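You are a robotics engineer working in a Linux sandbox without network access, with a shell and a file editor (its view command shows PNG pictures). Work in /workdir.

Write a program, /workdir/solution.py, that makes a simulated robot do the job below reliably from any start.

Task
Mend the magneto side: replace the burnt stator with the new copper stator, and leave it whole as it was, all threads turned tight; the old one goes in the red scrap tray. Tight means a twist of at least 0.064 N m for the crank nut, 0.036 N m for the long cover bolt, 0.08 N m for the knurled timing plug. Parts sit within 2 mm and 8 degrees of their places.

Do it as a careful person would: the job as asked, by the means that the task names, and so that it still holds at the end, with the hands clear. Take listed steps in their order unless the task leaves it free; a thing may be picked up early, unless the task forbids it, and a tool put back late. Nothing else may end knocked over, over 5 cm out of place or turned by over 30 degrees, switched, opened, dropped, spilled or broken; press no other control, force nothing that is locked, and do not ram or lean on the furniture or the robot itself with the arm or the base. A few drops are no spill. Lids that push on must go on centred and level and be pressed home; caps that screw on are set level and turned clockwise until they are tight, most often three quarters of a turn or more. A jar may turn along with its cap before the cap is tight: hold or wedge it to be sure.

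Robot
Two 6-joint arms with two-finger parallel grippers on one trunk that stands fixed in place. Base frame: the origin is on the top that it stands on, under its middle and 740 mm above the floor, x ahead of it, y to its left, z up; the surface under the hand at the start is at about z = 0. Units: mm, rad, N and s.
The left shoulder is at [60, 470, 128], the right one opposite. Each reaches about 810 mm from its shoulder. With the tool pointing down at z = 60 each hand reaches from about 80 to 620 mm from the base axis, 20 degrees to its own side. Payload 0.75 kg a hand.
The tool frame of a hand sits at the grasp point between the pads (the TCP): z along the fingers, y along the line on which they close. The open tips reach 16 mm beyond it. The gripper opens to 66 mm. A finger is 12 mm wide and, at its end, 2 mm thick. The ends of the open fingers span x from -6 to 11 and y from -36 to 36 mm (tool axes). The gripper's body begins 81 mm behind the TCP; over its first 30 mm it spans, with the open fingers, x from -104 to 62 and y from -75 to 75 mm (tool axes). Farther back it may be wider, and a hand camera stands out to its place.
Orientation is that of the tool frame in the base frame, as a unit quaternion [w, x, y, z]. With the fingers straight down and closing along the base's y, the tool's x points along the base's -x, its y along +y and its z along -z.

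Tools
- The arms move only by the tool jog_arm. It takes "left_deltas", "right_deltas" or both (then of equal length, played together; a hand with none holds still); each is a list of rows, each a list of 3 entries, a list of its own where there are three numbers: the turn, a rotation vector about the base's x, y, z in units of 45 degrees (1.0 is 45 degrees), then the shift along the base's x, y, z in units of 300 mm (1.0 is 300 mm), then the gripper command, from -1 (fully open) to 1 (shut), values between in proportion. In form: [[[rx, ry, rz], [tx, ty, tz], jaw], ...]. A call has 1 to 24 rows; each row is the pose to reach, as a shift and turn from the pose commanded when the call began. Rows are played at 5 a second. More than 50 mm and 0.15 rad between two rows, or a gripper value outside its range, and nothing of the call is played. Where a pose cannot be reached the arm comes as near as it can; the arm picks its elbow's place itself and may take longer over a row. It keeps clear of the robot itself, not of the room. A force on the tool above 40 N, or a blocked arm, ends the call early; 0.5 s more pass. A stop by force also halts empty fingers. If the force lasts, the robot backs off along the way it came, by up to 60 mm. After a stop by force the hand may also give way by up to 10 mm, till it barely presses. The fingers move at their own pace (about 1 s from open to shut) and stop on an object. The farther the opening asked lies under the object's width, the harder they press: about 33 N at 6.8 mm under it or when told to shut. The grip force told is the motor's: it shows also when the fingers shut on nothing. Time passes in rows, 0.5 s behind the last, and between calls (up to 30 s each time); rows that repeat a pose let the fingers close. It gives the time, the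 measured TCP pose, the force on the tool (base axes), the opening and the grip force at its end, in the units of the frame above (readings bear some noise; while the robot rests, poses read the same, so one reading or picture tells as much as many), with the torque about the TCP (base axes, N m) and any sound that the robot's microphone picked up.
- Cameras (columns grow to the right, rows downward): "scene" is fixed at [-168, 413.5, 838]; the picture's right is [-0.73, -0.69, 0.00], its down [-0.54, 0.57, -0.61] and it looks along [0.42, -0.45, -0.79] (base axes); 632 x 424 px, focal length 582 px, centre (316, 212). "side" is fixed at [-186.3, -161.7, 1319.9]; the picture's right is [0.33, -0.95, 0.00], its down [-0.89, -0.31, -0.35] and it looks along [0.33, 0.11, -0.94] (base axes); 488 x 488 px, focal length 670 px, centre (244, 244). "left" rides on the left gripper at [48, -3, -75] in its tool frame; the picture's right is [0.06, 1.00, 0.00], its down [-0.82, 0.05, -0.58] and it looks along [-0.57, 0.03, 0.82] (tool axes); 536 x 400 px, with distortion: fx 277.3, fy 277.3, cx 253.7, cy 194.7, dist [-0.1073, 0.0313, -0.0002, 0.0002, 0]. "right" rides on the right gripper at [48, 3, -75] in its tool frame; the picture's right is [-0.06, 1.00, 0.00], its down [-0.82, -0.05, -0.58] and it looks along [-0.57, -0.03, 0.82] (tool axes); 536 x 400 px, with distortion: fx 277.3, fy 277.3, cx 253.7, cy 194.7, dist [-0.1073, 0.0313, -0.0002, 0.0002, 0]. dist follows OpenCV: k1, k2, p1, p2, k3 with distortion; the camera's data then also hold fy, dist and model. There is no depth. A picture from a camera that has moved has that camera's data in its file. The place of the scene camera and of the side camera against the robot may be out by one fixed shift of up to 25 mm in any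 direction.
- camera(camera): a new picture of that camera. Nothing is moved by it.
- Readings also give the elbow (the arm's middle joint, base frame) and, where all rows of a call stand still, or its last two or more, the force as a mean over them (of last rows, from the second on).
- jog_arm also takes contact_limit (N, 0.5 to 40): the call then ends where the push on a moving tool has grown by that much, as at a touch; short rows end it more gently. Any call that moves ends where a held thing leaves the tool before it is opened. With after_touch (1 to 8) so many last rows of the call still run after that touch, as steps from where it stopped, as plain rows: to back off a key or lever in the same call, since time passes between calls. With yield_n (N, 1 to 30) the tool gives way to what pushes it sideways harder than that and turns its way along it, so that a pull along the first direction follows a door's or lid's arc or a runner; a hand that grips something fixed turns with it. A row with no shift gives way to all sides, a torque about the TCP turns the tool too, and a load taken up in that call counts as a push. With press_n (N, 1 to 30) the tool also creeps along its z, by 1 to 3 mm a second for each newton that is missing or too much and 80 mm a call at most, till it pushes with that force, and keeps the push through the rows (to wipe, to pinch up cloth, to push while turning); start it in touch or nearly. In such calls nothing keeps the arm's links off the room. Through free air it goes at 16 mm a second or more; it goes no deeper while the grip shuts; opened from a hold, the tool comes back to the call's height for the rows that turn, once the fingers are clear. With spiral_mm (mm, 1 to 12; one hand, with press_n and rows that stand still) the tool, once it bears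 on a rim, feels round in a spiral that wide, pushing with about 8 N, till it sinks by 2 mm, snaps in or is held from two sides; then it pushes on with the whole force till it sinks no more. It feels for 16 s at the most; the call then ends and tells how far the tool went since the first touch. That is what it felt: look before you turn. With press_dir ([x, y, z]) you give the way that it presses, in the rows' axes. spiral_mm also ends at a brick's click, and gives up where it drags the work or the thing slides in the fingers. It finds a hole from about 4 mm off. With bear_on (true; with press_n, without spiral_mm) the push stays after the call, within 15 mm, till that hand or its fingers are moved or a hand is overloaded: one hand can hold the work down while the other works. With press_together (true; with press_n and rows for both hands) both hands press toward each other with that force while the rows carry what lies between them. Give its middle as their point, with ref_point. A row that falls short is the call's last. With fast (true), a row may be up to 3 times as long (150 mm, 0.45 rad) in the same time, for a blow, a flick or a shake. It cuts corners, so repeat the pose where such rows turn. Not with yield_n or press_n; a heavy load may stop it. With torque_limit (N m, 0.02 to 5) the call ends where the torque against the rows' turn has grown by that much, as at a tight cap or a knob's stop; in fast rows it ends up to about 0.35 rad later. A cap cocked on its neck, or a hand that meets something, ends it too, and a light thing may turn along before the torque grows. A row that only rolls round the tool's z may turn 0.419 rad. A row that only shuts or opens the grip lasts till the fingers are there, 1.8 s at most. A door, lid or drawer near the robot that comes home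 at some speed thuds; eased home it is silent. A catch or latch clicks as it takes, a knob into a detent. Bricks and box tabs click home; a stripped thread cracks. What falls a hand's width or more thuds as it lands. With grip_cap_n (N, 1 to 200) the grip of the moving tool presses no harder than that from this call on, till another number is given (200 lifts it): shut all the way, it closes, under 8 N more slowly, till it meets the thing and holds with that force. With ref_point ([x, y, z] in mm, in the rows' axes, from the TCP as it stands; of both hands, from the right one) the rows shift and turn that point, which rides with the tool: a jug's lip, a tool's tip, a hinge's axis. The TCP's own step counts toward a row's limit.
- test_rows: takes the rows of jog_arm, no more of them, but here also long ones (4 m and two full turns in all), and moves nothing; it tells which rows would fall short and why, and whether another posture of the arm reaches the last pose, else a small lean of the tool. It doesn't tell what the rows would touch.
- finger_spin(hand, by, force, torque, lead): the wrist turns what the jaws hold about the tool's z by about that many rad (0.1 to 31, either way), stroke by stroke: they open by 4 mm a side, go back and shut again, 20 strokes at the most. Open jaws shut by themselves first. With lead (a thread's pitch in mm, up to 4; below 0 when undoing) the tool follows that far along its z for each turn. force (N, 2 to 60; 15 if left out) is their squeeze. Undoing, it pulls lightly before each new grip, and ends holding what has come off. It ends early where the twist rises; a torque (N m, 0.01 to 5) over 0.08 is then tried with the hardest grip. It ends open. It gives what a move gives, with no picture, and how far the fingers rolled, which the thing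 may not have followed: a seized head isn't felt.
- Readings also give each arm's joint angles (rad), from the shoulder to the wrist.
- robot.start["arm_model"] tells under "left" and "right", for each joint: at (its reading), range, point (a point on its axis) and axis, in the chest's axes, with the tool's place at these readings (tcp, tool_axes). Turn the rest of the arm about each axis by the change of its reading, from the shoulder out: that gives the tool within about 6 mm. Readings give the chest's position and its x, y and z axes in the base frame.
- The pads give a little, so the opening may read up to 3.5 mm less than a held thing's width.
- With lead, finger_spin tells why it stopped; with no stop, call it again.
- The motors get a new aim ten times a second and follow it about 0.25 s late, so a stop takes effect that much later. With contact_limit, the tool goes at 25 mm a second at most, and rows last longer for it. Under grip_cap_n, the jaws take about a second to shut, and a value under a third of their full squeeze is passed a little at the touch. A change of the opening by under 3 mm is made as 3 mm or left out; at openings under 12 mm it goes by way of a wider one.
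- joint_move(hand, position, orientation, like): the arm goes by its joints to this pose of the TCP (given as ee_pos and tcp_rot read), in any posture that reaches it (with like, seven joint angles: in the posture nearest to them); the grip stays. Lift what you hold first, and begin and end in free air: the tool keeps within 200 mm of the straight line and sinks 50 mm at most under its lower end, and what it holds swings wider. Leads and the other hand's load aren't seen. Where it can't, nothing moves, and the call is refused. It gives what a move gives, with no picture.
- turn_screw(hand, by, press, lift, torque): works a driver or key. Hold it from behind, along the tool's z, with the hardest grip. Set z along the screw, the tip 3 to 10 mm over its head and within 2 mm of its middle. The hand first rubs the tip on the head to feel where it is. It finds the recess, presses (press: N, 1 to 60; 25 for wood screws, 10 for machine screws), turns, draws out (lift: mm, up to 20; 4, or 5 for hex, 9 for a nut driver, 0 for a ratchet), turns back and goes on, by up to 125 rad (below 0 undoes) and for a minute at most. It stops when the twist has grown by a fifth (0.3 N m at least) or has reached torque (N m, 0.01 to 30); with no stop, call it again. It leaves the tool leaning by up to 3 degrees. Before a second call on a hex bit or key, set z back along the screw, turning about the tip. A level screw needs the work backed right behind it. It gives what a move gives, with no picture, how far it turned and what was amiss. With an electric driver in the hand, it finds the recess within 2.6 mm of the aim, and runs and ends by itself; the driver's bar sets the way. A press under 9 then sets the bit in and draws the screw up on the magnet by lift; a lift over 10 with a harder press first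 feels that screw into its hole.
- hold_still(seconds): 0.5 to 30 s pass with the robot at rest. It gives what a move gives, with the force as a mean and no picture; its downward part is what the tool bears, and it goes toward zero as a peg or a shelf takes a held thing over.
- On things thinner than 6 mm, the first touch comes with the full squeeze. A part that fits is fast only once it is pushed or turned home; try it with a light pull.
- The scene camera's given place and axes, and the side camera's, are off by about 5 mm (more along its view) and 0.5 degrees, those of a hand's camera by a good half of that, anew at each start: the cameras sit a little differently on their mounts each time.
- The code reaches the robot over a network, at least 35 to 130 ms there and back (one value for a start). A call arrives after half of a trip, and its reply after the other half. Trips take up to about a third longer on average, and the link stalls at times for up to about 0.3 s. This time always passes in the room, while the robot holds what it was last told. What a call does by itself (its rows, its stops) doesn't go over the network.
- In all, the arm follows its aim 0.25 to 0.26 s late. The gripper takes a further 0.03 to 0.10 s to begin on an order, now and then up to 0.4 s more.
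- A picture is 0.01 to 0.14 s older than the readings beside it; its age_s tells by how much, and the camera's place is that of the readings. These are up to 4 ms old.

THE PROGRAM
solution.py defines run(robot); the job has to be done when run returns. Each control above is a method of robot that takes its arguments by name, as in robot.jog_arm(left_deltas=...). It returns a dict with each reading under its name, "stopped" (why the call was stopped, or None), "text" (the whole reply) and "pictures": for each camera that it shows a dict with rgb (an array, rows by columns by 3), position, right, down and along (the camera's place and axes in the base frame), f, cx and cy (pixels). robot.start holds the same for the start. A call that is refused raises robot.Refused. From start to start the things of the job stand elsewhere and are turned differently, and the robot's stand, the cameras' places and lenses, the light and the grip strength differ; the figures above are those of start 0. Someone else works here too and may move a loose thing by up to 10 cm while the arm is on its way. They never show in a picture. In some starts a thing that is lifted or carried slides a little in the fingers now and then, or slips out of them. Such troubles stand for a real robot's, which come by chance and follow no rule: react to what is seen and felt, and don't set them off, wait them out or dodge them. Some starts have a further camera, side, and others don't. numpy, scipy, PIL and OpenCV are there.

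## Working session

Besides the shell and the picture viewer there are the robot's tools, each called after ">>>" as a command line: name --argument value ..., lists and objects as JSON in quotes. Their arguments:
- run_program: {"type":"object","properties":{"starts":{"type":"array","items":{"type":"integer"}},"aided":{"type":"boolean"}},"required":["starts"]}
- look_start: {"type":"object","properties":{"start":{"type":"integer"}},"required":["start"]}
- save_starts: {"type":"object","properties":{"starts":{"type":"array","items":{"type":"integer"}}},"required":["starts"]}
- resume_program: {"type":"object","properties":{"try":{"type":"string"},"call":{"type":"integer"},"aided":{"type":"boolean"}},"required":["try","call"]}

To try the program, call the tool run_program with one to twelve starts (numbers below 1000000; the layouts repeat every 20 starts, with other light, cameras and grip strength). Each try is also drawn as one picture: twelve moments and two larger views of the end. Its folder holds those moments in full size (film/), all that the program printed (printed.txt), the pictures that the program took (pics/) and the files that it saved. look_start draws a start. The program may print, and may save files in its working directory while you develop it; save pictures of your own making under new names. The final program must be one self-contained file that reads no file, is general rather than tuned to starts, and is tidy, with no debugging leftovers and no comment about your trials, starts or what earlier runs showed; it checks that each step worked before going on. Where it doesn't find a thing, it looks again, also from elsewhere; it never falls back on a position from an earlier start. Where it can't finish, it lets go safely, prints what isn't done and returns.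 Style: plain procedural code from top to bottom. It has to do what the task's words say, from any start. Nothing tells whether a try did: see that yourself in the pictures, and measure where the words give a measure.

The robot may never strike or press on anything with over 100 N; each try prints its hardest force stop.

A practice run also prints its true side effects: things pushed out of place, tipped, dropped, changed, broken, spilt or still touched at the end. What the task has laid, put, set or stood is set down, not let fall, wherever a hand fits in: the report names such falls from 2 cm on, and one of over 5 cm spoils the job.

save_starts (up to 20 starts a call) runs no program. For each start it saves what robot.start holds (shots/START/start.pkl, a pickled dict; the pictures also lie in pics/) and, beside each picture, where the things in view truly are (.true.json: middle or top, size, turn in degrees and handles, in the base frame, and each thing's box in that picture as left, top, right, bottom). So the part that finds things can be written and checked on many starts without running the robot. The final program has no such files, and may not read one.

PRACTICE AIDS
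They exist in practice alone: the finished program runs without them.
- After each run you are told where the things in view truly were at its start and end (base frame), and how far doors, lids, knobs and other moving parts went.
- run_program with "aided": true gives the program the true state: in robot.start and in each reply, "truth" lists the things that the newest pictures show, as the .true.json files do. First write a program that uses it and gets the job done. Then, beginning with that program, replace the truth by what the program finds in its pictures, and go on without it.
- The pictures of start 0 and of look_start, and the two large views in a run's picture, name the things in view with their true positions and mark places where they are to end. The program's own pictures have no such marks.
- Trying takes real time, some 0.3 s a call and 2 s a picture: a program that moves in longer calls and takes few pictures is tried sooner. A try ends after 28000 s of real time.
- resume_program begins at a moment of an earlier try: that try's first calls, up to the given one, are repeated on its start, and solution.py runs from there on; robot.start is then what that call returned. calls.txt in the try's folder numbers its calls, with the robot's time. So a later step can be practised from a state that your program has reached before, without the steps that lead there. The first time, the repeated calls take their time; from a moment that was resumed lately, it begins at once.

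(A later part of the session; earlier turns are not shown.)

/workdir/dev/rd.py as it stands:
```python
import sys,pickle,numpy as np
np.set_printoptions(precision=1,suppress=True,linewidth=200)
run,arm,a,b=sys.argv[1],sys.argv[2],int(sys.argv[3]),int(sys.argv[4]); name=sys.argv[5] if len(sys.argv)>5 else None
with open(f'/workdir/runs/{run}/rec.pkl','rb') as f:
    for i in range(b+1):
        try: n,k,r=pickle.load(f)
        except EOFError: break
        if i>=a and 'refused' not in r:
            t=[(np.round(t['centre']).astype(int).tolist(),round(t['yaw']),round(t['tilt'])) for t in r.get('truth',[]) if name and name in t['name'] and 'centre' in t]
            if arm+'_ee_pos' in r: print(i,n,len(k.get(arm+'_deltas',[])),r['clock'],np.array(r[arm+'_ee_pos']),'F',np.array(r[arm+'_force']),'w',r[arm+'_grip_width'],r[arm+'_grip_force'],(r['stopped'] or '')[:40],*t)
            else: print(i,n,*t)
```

```bash
cd /workdir; grep -v "sight\|guess\|pull\| again\| over\|lifted" runs/035_start100/log.txt | cut -c1-175 | awk 'NR>3'; grep spot runs/035_start111/log.txt
```

```text
[62 84] tray [ 71.71 187.84   0.  ] 0.98 copper [ -64.57 -323.71    0.  ] 0.72 T[69, 189, 11] y-18 t0 T[-67, -323, 8] y72 t0
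[62 84] spot washer [-155.   65.    0.] 15.0
[62 84] spot nut [-120.  135.    0.] 15.26
[62 84] spot flywheel [-225.  170.    0.] 15.0
[62 84] spot cover [260. 275.   0.] 16.84
[62 84] == undo the cover bolts
[228 421] == take off the cover
[235 430] shut cover 27.8 [  0.07   0.07 144.09] T[-1, 9, 94] y0 t0
[246 448] down cover 1.6 T[260, 283, 34] y0 t0
[249 452] == take off the crank nut
[298 551] shut nut 16.0 [  0.52  -1.48 130.81] T[0, -1, 118] y-92 t0
[307 567] down nut -0.5 T[-119, 132, 6] y121 t0
[310 570] == take off the washer
[323 589] shut washer 28.6 [  0.18  -0.57 109.74] T[0, 0, 96] y0 t0
[331 600] shut washer 23.7 [ -0.08   0.02 110.91] T[0, 0, 96] y0 t0
[340 613] down washer 0.2 T[-155, 63, 2] y0 t0
[343 616] == take off the flywheel
[353 630] shut flywheel 28.6 [  1.29  -2.11 100.72] T[0, 0, 75] y0 t0
[364 647] down flywheel -0.6 T[-225, 168, 19] y0 t0
[367 651] == put the burnt stator in the scrap tray
[377 670] shut burnt stator 56.9 [ 3.98  1.47 78.8 ] T[0, 0, 66] y0 t0
[378 672] heard: pop
[383 678] tray [ 75.71 181.84   0.  ] 0.29 T[69, 189, 11] y-18 t0
[385 680] tray [ 81.71 179.84   0.  ] 0.35 T[69, 189, 11] y-18 t0
[391 688] down burnt stator 0.3 T[82, 179, 12] y0 t0
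[395 691]  lies burnt stator [-0.31 -0.22  0.87] [-0.31  0.6  -0.35] 0.76 0.75 T[82, 179, 12] y0 t0
[395 691] == fit the copper stator
[406 710] found copper stator [ -64.78 -323.13   -0.5 ] 70.7 T[-67, -323, 8] y72 t0
[416 730] shut copper stator 56.8 [ -65.44 -325.18   21.  ] T[-66, -323, 8] y72 t0
[417 730]  hold copper stator [-0.1  -0.06  0.16] [ 0.   -0.02  0.29] 0.64 0.56 T[-66, -323, 8] y72 t0
[420 736]  hold copper stator [-0.6   0.14  0.21] [ 0.38 -4.55 -0.04] 0.59 0.53 T[1, 1, 123] y0 t5
[440 764]  rests copper stator 0.7 [-2.24  2.6  81.19] T[0, 0, 67] y0 t1
[441 766]  press 8 [-2.25  2.34 81.36] [-1.8, -5.5, 10.8] T[0, 0, 67] y0 t0
[442 767]  press 12 [-2.05  2.24 80.95] [1.8, 4.2, 22.0] T[0, 0, 67] y0 t1
[443 769] heard: snap
[443 769]  press 15 [-1.83  1.95 80.11] [4.0, 11.7, 28.3] T[0, 0, 66] y0 t0
[448 774]  lies copper stator [0.33 0.53 0.35] [ 0.26 -0.16  0.13] 0.75 0.75 T[0, 0, 66] y0 t0
[448 774] == refit the flywheel
[454 787] found flywheel [-225.83  167.87   -1.24] 0.2 T[-225, 168, 19] y0 t0
[462 798] shut flywheel 28.6 [-223.    165.51   44.85] T[-225, 168, 19] y0 t0
[463 798]  hold flywheel [0.1  0.08 0.11] [ 0.   -0.03 -0.09] 0.94 0.53 T[-225, 168, 19] y0 t0
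[466 803]  hold flywheel [-0.11 -0.11  0.04] [ 0.32 -0.3   0.  ] 0.94 0.53 T[2, 1, 138] y0 t0
[478 819]  rests flywheel -0.0 [  1.95  -3.09 101.12] T[0, 0, 75] y0 t0
[483 824]  lies flywheel [ 0.44 -0.61 -0.3 ] [-0.43 -0.05  0.  ] 0.94 0.89 T[0, 0, 75] y0 t0
[483 824] == refit the washer
[488 830] found washer [-155.4    63.17   -0.7 ] -5.6 T[-155, 63, 2] y0 t0
[499 844]  touch 1.44
[500 845] shut washer 23.3 [-154.35   61.06   16.43] T[-155, 62, 2] y0 t0
[501 845]  hold washer [1.09 0.04 0.12] [ 0.  0. -0.] 0.84 0.68 T[-155, 62, 2] y0 t0
[507 854]  rests washer -4.2 [  0.08  -0.72 119.39] T[-1, 1, 104] y5 t0
[512 859]  lies washer [-0.94 -0.14 -0.41] [-0.02 -0.03 -0.  ] 0.12 0.12 T[0, 0, 96] y2 t0
[512 859] DOUBT
[512 859] == refit and tighten the crank nut
[517 865] found nut [-119.77  132.51   -0.96] 1.3 T[-119, 133, 6] y121 t0
[527 877] shut nut 18.1 [-118.81  132.17   17.62] T[-120, 133, 6] y139 t0
[528 877]  hold nut [0.63 0.06 0.  ] [-0.    0.   -0.27] 0.71 0.55 T[-120, 133, 6] y139 t0
[536 892]  rests nut 4.0 [ -0.13   0.85 126.69] T[0, -1, 114] y-72 t0
[548 908]  rests nut -0.2 [  0.06   0.93 122.47] T[0, 0, 110] y-74 t0
[583 984]  twist 0.11 0.07 16.0
[584 985]  twist 0.21 0.19 16.0
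[585 986] tight crank nut left -0.3 T[0, 0, 103] y-74 t0
[588 991] == refit the cover
[593 998] found cover [261.33 273.51   1.22] 0.4 T[260, 283, 34] y0 t0
[607 1017] shut cover 27.8 [261.33 273.83  85.46] T[260, 283, 34] y0 t0
[608 1017]  hold cover [ 0.12  0.05 -0.32] [-0.   -0.01 -0.1 ] 0.93 0.48 T[260, 283, 34] y0 t0
[612 1024]  hold cover [-0.09 -0.01 -0.13] [-0.03 -0.11 -0.  ] 0.88 0.45 T[-3, 8, 165] y0 t1
[621 1036]  rests cover 0.3 [  0.6   -0.52 144.88] T[-1, 8, 94] y0 t0
[626 1042]  lies cover [ 0.07 -0.83 -0.12] [-0.08  0.01 -0.5 ] 0.85 0.62 T[-1, 8, 94] y0 t0
[626 1042] == tighten the cover bolts
[673 1136] STOP stopped in row 7 (left hand): the held thing left the tool; the commanded pose is now the measured one
[675 1138]  twist 0.05 0.05 0.0
[676 1139]  twist 0.06 0.02 0.0
[677 1140]  twist 0.05 0.04 0.0
[678 1141]  twist 0.07 0.03 0.0
[679 1142]  twist 0.03 0.02 0.0
[680 1142]  twist 0.06 0.07 0.0
[681 1143]  twist 0.05 0.08 0.0
[682 1144]  twist 0.07 0.05 0.0
[700 1170]  twist 0.12 0.02 9.4
[701 1170]  twist 0.2 0.15 9.4
[702 1171] tight cover bolt left -0.0 T[71, -37, 94] y-173 t0 T[-3, 80, 88] y171 t0 T[-68, -42, 94] y165 t0
[752 1275]  twist 0.08 0.08 9.1
[753 1276]  twist 0.09 0.11 9.1
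[754 1277]  twist 0.11 0.1 9.1
[755 1278]  twist 0.17 0.16 9.1
[756 1278] tight cover bolt left 0.3 T[71, -37, 94] y-173 t0 T[-3, 80, 88] y171 t0 T[-68, -42, 88] y157 t0
[809 1386] STOP stopped in row 9 (left hand): the held thing left the tool; the commanded pose is now the measured one
[811 1388]  twist 0.07 0.05 0.0
[812 1389]  twist 0.03 -0.01 0.0
[813 1390]  twist 0.06 0.04 0.0
[814 1390]  twist -0.0 -0.01 0.0
[815 1391]  twist 0.05 0.01 0.0
[816 1392]  twist 0.08 0.0 0.0
[817 1393]  twist 0.07 0.03 0.0
[818 1394]  twist 0.03 0.02 0.0
[833 1417] MISS cover bolt 0.0 [ 68.54 -45.25 136.4 ] [ 70.64 -37.56 135.  ]
[868 1470] MISS cover bolt 12.0 [ 70.22 -32.67 132.01] [ 70.64 -37.56 133.5 ]
[903 1523] MISS cover bolt 15.0 [ 70.71 -36.34 129.91] [ 70.64 -37.56 132.  ]
[909 1531] STUCK the fingers do not find the cover bolt
[48 60] spot washer [-185.  130.    0.] 15.0
[48 60] spot nut [ 95. 360.   0.] 17.88
[48 60] spot flywheel [205. 385.   0.] 15.0
[48 60] spot cover [320. 485.   0.] -15.0
```

```bash
cd /workdir; for s in 101 104 106 107; do echo "--- $s"; grep "LOST\|STOP\|MISS\|DOUBT\|STUCK\|REFUSED\|heard\|tight \|lies\|spot\|rests" runs/035_start$s/log.txt | sed 's/T\[[^T]*T\[[^T]*T\[.*$//' | cut -c1-130; done
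```

```text
--- 101
[48 59] spot washer [-155.   55.    0.] 16.97
[48 59] spot nut [-40. 165.   0.] 15.0
[48 59] spot flywheel [-150.  165.    0.] 22.11
[48 59] spot cover [255. 295.   0.] 14.92
[343 569] heard: pop
[360 588]  lies burnt stator [ 0.38 -0.37 -0.03] [-0.1  -0.15 -0.59] 0.76 0.76 T[74, 234, 12] y-1 t0
[403 654]  rests copper stator 1.0 [-2.13  2.33 81.43] T[0, 0, 68] y0 t1
[406 658] heard: snap
[411 662]  lies copper stator [-0.21  0.16  0.42] [ 0.02  0.35 -0.26] 0.73 0.73 T[0, 0, 66] y0 t0
[427 685] STOP stopped in row 5 (left hand): the held thing left the tool; the commanded pose is now the measured one
[428 686] LOST the flywheel left the fingers [-147.37  159.46  147.35] T[-137, 172, 19] y1 t0
[465 729]  rests flywheel -0.3 [  1.83  -3.18 101.2 ] T[0, 0, 75] y-1 t0
[470 733]  lies flywheel [ 0.56 -0.54 -0.32] [-0.24 -0.15 -0.35] 0.94 0.89 T[0, 0, 75] y-1 t0
[497 765]  rests washer -3.3 [  0.35  -0.66 120.27] T[0, 0, 106] y8 t0
[502 770]  lies washer [ 0.19 -0.55  0.12] [0.01 0.01 0.  ] 0.14 0.14 T[0, -1, 96] y1 t0
[502 770] DOUBT
[531 807]  rests nut 4.2 [ -0.23   1.24 127.01] T[0, 0, 110] y-89 t0
[543 822]  rests nut 6.4 [ -0.09   0.78 129.14] T[0, 0, 110] y-90 t0
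[544 824] STOP stopped in row 3 (left hand): the held thing left the tool; the commanded pose is now the measured one
[545 825] LOST the nut left the fingers [  0.36  -0.05 138.84] T[0, 0, 110] y-92 t0
[589 881]  rests nut 0.5 [ -0.08   1.31 123.14] T[0, 0, 110] y91 t0
[639 974] tight crank nut left -0.5 T[0, 0, 103] y92 t0
[674 1019]  rests cover -0.3 [ -0.03  -0.71 145.  ] T[-1, 8, 94] y0 t0
[679 1023]  lies cover [ 0.44 -0.74 -0.18] [ 0.14 -0.07 -0.3 ] 0.87 0.62 T[-1, 8, 94] y0 t0
[748 1137] MISS cover bolt 0.0 [ -9.4   75.13 137.04] [ -2.79  79.95 135.12]
[785 1183] MISS cover bolt 0.2 [ -9.6   73.97 136.12] [ -2.79  79.95 135.  ]
[806 1210] tight cover bolt left -0.6 
[856 1304] tight cover bolt left 0.0 
[909 1400] tight cover bolt left 0.2 
[925 1418] tight timing plug left 0.0 T[0, -1, 130] y0 t0
--- 104
[48 60] spot washer [-155.  105.    0.] 16.0
[48 60] spot nut [-230.   75.    0.] 15.91
[48 60] spot flywheel [250. 395.   0.] 16.97
[48 60] spot cover [ 85. 430.   0.] 2.95
[433 713] heard: pop
[454 738]  lies burnt stator [0.4  0.05 0.  ] [ 0.   -0.07  0.64] 0.74 0.74 T[0, 232, 12] y1 t0
[490 796]  rests copper stator 0.1 [-2.52  1.87 81.8 ] T[0, 0, 67] y0 t1
[493 801] heard: snap
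[498 805]  lies copper stator [-0.12  0.27 -0.63] [0.76 0.11 0.04] 0.72 0.72 T[0, 0, 66] y0 t0
[536 857]  rests flywheel -0.2 [  3.44  -0.43 100.5 ] T[0, 0, 75] y-1 t0
[541 862]  lies flywheel [ 0.31 -0.41 -0.19] [-0.6   0.11 -0.19] 0.91 0.86 T[0, 0, 75] y-1 t0
[566 894]  rests washer -4.8 [  0.14  -0.21 118.76] T[0, 0, 104] y-8 t0
[571 898]  lies washer [ 0.29 -0.31  0.12] [ 0.01  0.01 -0.  ] 0.11 0.11 T[0, 0, 96] y-7 t0
[571 898] DOUBT
[604 944]  rests nut 0.6 [  0.07   0.65 123.4 ] T[0, 0, 110] y-155 t0
[643 1022] tight crank nut left -0.4 T[0, 0, 103] y-156 t0
[677 1071]  rests cover 6.6 [  0.67   0.2  152.26] T[0, 9, 102] y2 t1
[691 1088]  rests cover -0.0 [  0.5   -0.37 144.12] T[0, 8, 94] y0 t0
[696 1093]  lies cover [ 0.64 -0.36  0.15] [ 0.05 -0.07  0.  ] 0.84 0.62 T[0, 8, 94] y0 t0
[749 1196] tight cover bolt left 0.2 
[839 1336] tight cover bolt left 0.2 
[899 1445] tight cover bolt left 0.0 
[914 1463] tight timing plug left 0.0 T[0, 0, 130] y0 t0
--- 106
[48 60] spot washer [-115. -200.    0.] 16.0
[48 60] spot nut [   5. -240.    0.] 15.0
[48 60] spot flywheel [ 115. -465.    0.] 15.92
[48 60] spot cover [ 275. -540.    0.] 11.71
[387 654] heard: pop
[406 676]  lies burnt stator [ 0.08  0.06 -0.72] [-0.3   0.01 -0.91] 0.69 0.69 
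[447 737]  rests copper stator 0.5 [-2.22  3.52 81.19] T[0, 0, 67] y0 t0
[450 742] heard: snap
[455 746]  lies copper stator [0.35 0.13 0.33] [-0.05  0.07 -0.15] 0.77 0.77 T[0, 0, 66] y0 t0
[499 803]  rests flywheel -0.3 [  4.02  -0.37 101.6 ] T[0, 0, 75] y-1 t1
[504 808]  lies flywheel [-0.07 -0.04 -0.13] [-0.56  0.07 -0.46] 0.96 0.96 T[0, 0, 75] y-1 t0
[540 853]  rests washer -6.0 [  0.62   1.16 117.68] T[0, -1, 103] y8 t0
[545 858]  lies washer [-0.11 -0.34  1.58] [0.19 0.11 0.  ] 0.16 0.16 T[0, 0, 96] y7 t0
[545 858] DOUBT
[576 899]  rests nut -0.1 [ -0.03  -0.29 122.62] T[0, 0, 110] y-135 t0
[622 987] tight crank nut left -0.4 T[0, 0, 103] y-136 t0
[652 1030]  rests cover 7.2 [  1.02   0.76 151.41] T[-2, 9, 101] y-1 t2
[664 1044]  rests cover 0.0 [ -0.16   0.69 144.28] T[-1, 9, 94] y0 t0
[669 1049]  lies cover [0.06 0.66 0.06] [-0.07 -0.03  0.1 ] 0.94 0.7 T[-1, 9, 94] y0 t0
[788 1242] tight cover bolt left 0.1 
[874 1389] tight cover bolt left -0.0 
[928 1489] tight cover bolt left 0.2 
[948 1514] tight timing plug left 0.0 T[0, 1, 130] y0 t0
--- 107
[48 62] spot washer [   5. -240.    0.] 13.89
[48 62] spot nut [ 130. -345.    0.] 15.0
[48 62] spot flywheel [ 230. -390.    0.] 17.95
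[48 62] spot cover [ 125. -540.    0.] 15.0
[369 645] heard: pop
[370 647] LOST the burnt stator left the fingers [  4.68   2.75 112.97] 
[404 691]  lies burnt stator [-1.81 -0.14 -3.65] [-0.15  0.19 -0.18] 0.85 0.83 T[27, 172, 12] y0 t0
[404 691] DOUBT
[436 744]  rests copper stator 0.6 [ 4.57 -0.54 80.55] T[0, 0, 67] y0 t1
[438 747] heard: snap
[443 752]  lies copper stator [-0.19  0.06  0.92] [-0.6   0.36  0.23] 0.77 0.77 T[0, 0, 66] y0 t0
[474 794]  rests flywheel -0.2 [  3.32   0.47 100.3 ] T[0, 1, 75] y-1 t1
[479 798]  lies flywheel [ 0.2   0.23 -0.07] [-0.45  0.11 -0.45] 0.91 0.87 T[0, 0, 75] y-1 t0
[497 820] STOP stopped in row 3 (right hand): the force on the tool passed its limit at 46 N (the readings are from after the
[510 837]  rests washer -3.7 [ -0.79  -1.64 119.9 ] T[0, -1, 105] y-10 t0
[515 842]  lies washer [-0.03 -0.07 -0.02] [ 0. -0. -0.] 0.02 0.02 T[0, 0, 96] y-8 t0
[515 842] DOUBT
[554 898]  rests nut 0.1 [ -0.49  -0.33 122.82] T[0, 0, 110] y167 t0
[600 987] tight crank nut left -0.4 T[0, 0, 103] y-179 t0
[631 1032]  rests cover -0.0 [  0.77   1.17 145.45] T[-1, 9, 94] y0 t0
[636 1036]  lies cover [0.14 0.95 0.09] [-0.13  0.15  0.1 ] 0.94 0.69 T[-1, 9, 94] y0 t0
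[689 1143] tight cover bolt left -0.1 
[793 1316] tight cover bolt left 0.4 
[843 1414] STOP stopped in row 5 (right hand): the held thing left the tool; the commanded pose is now the measured one
[867 1443] MISS cover bolt 0.0 [ 76.77 -41.03 137.39] [ 70.64 -37.56 135.27]
[884 1464] tight cover bolt left 0.3 
[899 1483] tight timing plug left 0.0 T[0, 1, 130] y0 t0
```

```bash
cd /workdir; python dev/rd.py 035_start100 left 799 836 | cut -c1-130; python dev/rd.py 035_start107 right 492 501 washer | cut -c1-170; grep -B6 -A4 "46 N" runs/035_start107/log.txt | cut -c1-140
```

```text
799 jog_arm 1 1363.8 [315.4  19.1 135.7] F [ 5.2 -9.4  2.5] w 20.0 0.0 
800 jog_arm 14 1367.3 [314.8  19.5 136.8] F [-2.3  3.6 -3.3] w 20.0 0.1 
801 jog_arm 4 1368.7 [315.   18.9 135.6] F [ 1.9 -1.9 -2.4] w 20.0 0.0 
802 jog_arm 1 1370.2 [315.   18.9 135.7] F [  8.2 -15.8   5.6] w 9.0 20.6 
803 jog_arm 14 1374.0 [316.1  19.7 135.3] F [-1.8  2.2 -0.1] w 9.0 21.2 
804 jog_arm 1 1375.1 [315.8  19.4 135.3] F [ 3.1 -5.5 -0.2] w 20.0 0.0 
805 jog_arm 14 1378.5 [314.8  20.  135.7] F [-4.3  5.8 -4.2] w 20.0 0.0 
806 jog_arm 4 1380.0 [314.7  20.  135.8] F [-0.6  1.   0.4] w 20.0 0.0 
807 jog_arm 4 1381.5 [314.6  20.1 135.4] F [-0.7  1.7  0.3] w 20.0 0.1 
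808 jog_arm 1 1382.9 [315.   19.  135.3] F [ 0.7 -1.1 -0.2] w 9.0 21.0 
809 jog_arm 14 1386.1 [312.9  28.9 134.7] F [-3.   5.  -1.6] w 0.0 25.8 stopped in row 9 (left hand): the held t
810 joint_move 0 1387.0 [312.7  29.2 135. ] F [-6.8 11.9 -4. ] w 0.0 26.5 
811 jog_arm 1 1387.8 [313.3  28.9 135. ] F [ 3.3 -4.9  2.2] w 0.0 26.0 
812 jog_arm 1 1388.7 [313.2  29.  135. ] F [-2.2  5.5 -2.5] w 0.0 26.0 
813 jog_arm 1 1389.5 [313.1  29.  135.6] F [-6.4 11.2 -3.1] w 0.0 25.9 
814 jog_arm 1 1390.4 [313.   29.1 135.7] F [-5.6 11.1 -3.1] w 0.0 25.8 
815 jog_arm 1 1391.3 [313.6  28.6 135.6] F [ 4.8 -7.7  3.4] w 0.0 26.0 
816 jog_arm 1 1392.2 [313.6  28.6 135.6] F [0.9 0.8 0.8] w 0.0 25.7 
817 jog_arm 1 1393.0 [313.6  28.6 135.5] F [-0.2 -0.6  0.8] w 0.0 25.8 
818 jog_arm 1 1393.9 [313.6  28.6 135.5] F [-1.1  1.1  1. ] w 0.0 25.7 
819 jog_arm 1 1395.1 [303.8  29.7 135.8] F [-3.8  0.9  8.7] w 18.1 0.0 
820 jog_arm 9 1397.6 [297.6  16.1 136.7] F [-5.  -2.2 -2.1] w 19.9 0.1 
821 jog_arm 4 1399.1 [300.6  12.2 137. ] F [-5.   3.8  1.2] w 19.8 0.0 
822 jog_arm 4 1400.5 [302.2  11.7 135.9] F [-3.3 -1.8  2.7] w 19.8 0.1 
823 jog_arm 4 1402.0 [303.9  12.1 135.5] F [-3.3  1.8 -1.5] w 19.9 0.2 
824 jog_arm 4 1403.5 [303.9  12.  135.5] F [-4.7  5.1 -0.7] w 19.9 0.0 
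825 jog_arm 4 1404.9 [304.1  12.  135.2] F [  4.8 -12.9   5.2] w 19.9 0.1 
826 jog_arm 4 1406.4 [304.   12.  135.2] F [-5.7  4.9 -3.4] w 20.0 0.2 
827 jog_arm 4 1407.8 [304.   12.  135.2] F [ 1.1 -6.5  0.4] w 20.2 0.1 
828 jog_arm 4 1409.3 [303.9  12.  135.2] F [-5.8  6.1 -4.8] w 20.2 0.7 
829 jog_arm 4 1410.8 [303.9  12.  135.2] F [-5.6  5.5 -3.8] w 20.2 0.6 
830 jog_arm 4 1412.3 [303.9  12.  135.2] F [  4.3 -11.8   4.5] w 20.2 0.4 
831 jog_arm 4 1413.8 [304.   12.  135.2] F [ 0.  -5.5  3.3] w 20.2 0.3 
832 jog_arm 4 1415.3 [303.9  12.  135.2] F [-3.6  1.2 -1.6] w 20.2 1.2 
833 jog_arm 1 1417.0 [312.7  12.3 135.3] F [  8.2 -16.7   3.5] w 0.0 17.8 
834 jog_arm 1 1419.0 [312.5  12.6 136.8] F [-4.1  8.1 -2.4] w 20.0 0.0 
835 jog_arm 5 1420.7 [313.9  11.6 163.3] F [ 1.5 -1.9 -4.7] w 20.0 0.0 
836 jog_arm 7 1422.8 [313.  12. 178.] F [-9.5 16.8 -5.2] w 20.0 0.1 
492 jog_arm 4 815.3 [ 197.4 -271.7   31.7] F [ 1.3  2.9 -1.7] w 35.9 0.1  ([202, -279, 2], -96, 0)
493 camera ([202, -279, 2], -96, 0)
494 jog_arm 3 816.7 [ 197.8 -271.5   20.6] F [0.3 0.1 3. ] w 35.9 0.0  ([202, -279, 2], -96, 0)
495 jog_arm 3 817.9 [ 197.3 -272.5   16.8] F [-3.2 -3.   0.5] w 35.9 0.0  ([202, -279, 2], -96, 0)
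496 jog_arm 3 819.1 [ 197.3 -272.7   16.6] F [-7.8 -8.4 22.3] w 36.4 0.4  ([202, -279, 2], -96, 0)
497 jog_arm 3 820.1 [ 197.3 -272.7   16.8] F [-1.3 -2.6  0. ] w 35.9 0.0 stopped in row 3 (right hand): the force ([202, -279, 2], -96, 0)
498 joint_move 0 821.0 [ 197.2 -273.    16.8] F [-1.9 -5.  -0.3] w 35.9 0.2  ([202, -279, 2], -96, 0)
499 jog_arm 1 822.2 [ 197.5 -272.5   16.9] F [-0.1  1.6  0.8] w 22.1 33.2  ([202, -278, 2], -94, 0)
500 camera ([202, -278, 2], -94, 0)
501 jog_arm 7 824.3 [ 196.9 -272.9  135. ] F [-0.2  0.8 -5. ] w 22.1 32.9  ([202, -278, 119], -94, 0)
[484 805]  guess washer 0.49 [57.24 54.12 51.76] -0.0 0.09 0.09 False 0.0
[484 805]  guess washer 0.48 [  50.55 -161.11   50.77] 0.0 0.12 0.12 False 0.0
[484 805]  guess washer 0.36 [ 41.1  -13.29  81.34] -0.0 0.09 0.09 False 0.0
[484 805] found washer [   6.22 -239.76   -0.39] 5.4 T[7, -239, 2] y-6 t0
[488 810]  again [-0.03  0.99 -0.41] 5.4 0.96 0.95
[493 815]  again [-0.04 -0.02  0.15] 5.4 0.82 0.82
[497 820] STOP stopped in row 3 (right hand): the force on the tool passed its limit at 46 N (the readings are from after the
[498 821]  touch 0.41
[499 822] shut washer 22.1 [   5.65 -239.37   16.3 ] T[7, -238, 2] y-4 t0
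[500 822]  hold washer [-1.87 -0.18  0.12] [-0.  0.  0.] 0.81 0.62 T[7, -238, 2] y-4 t0
[508 835]  over washer [ -1.47  -1.88 128.7 ] T[-1, -1, 114] y-10 t0
```

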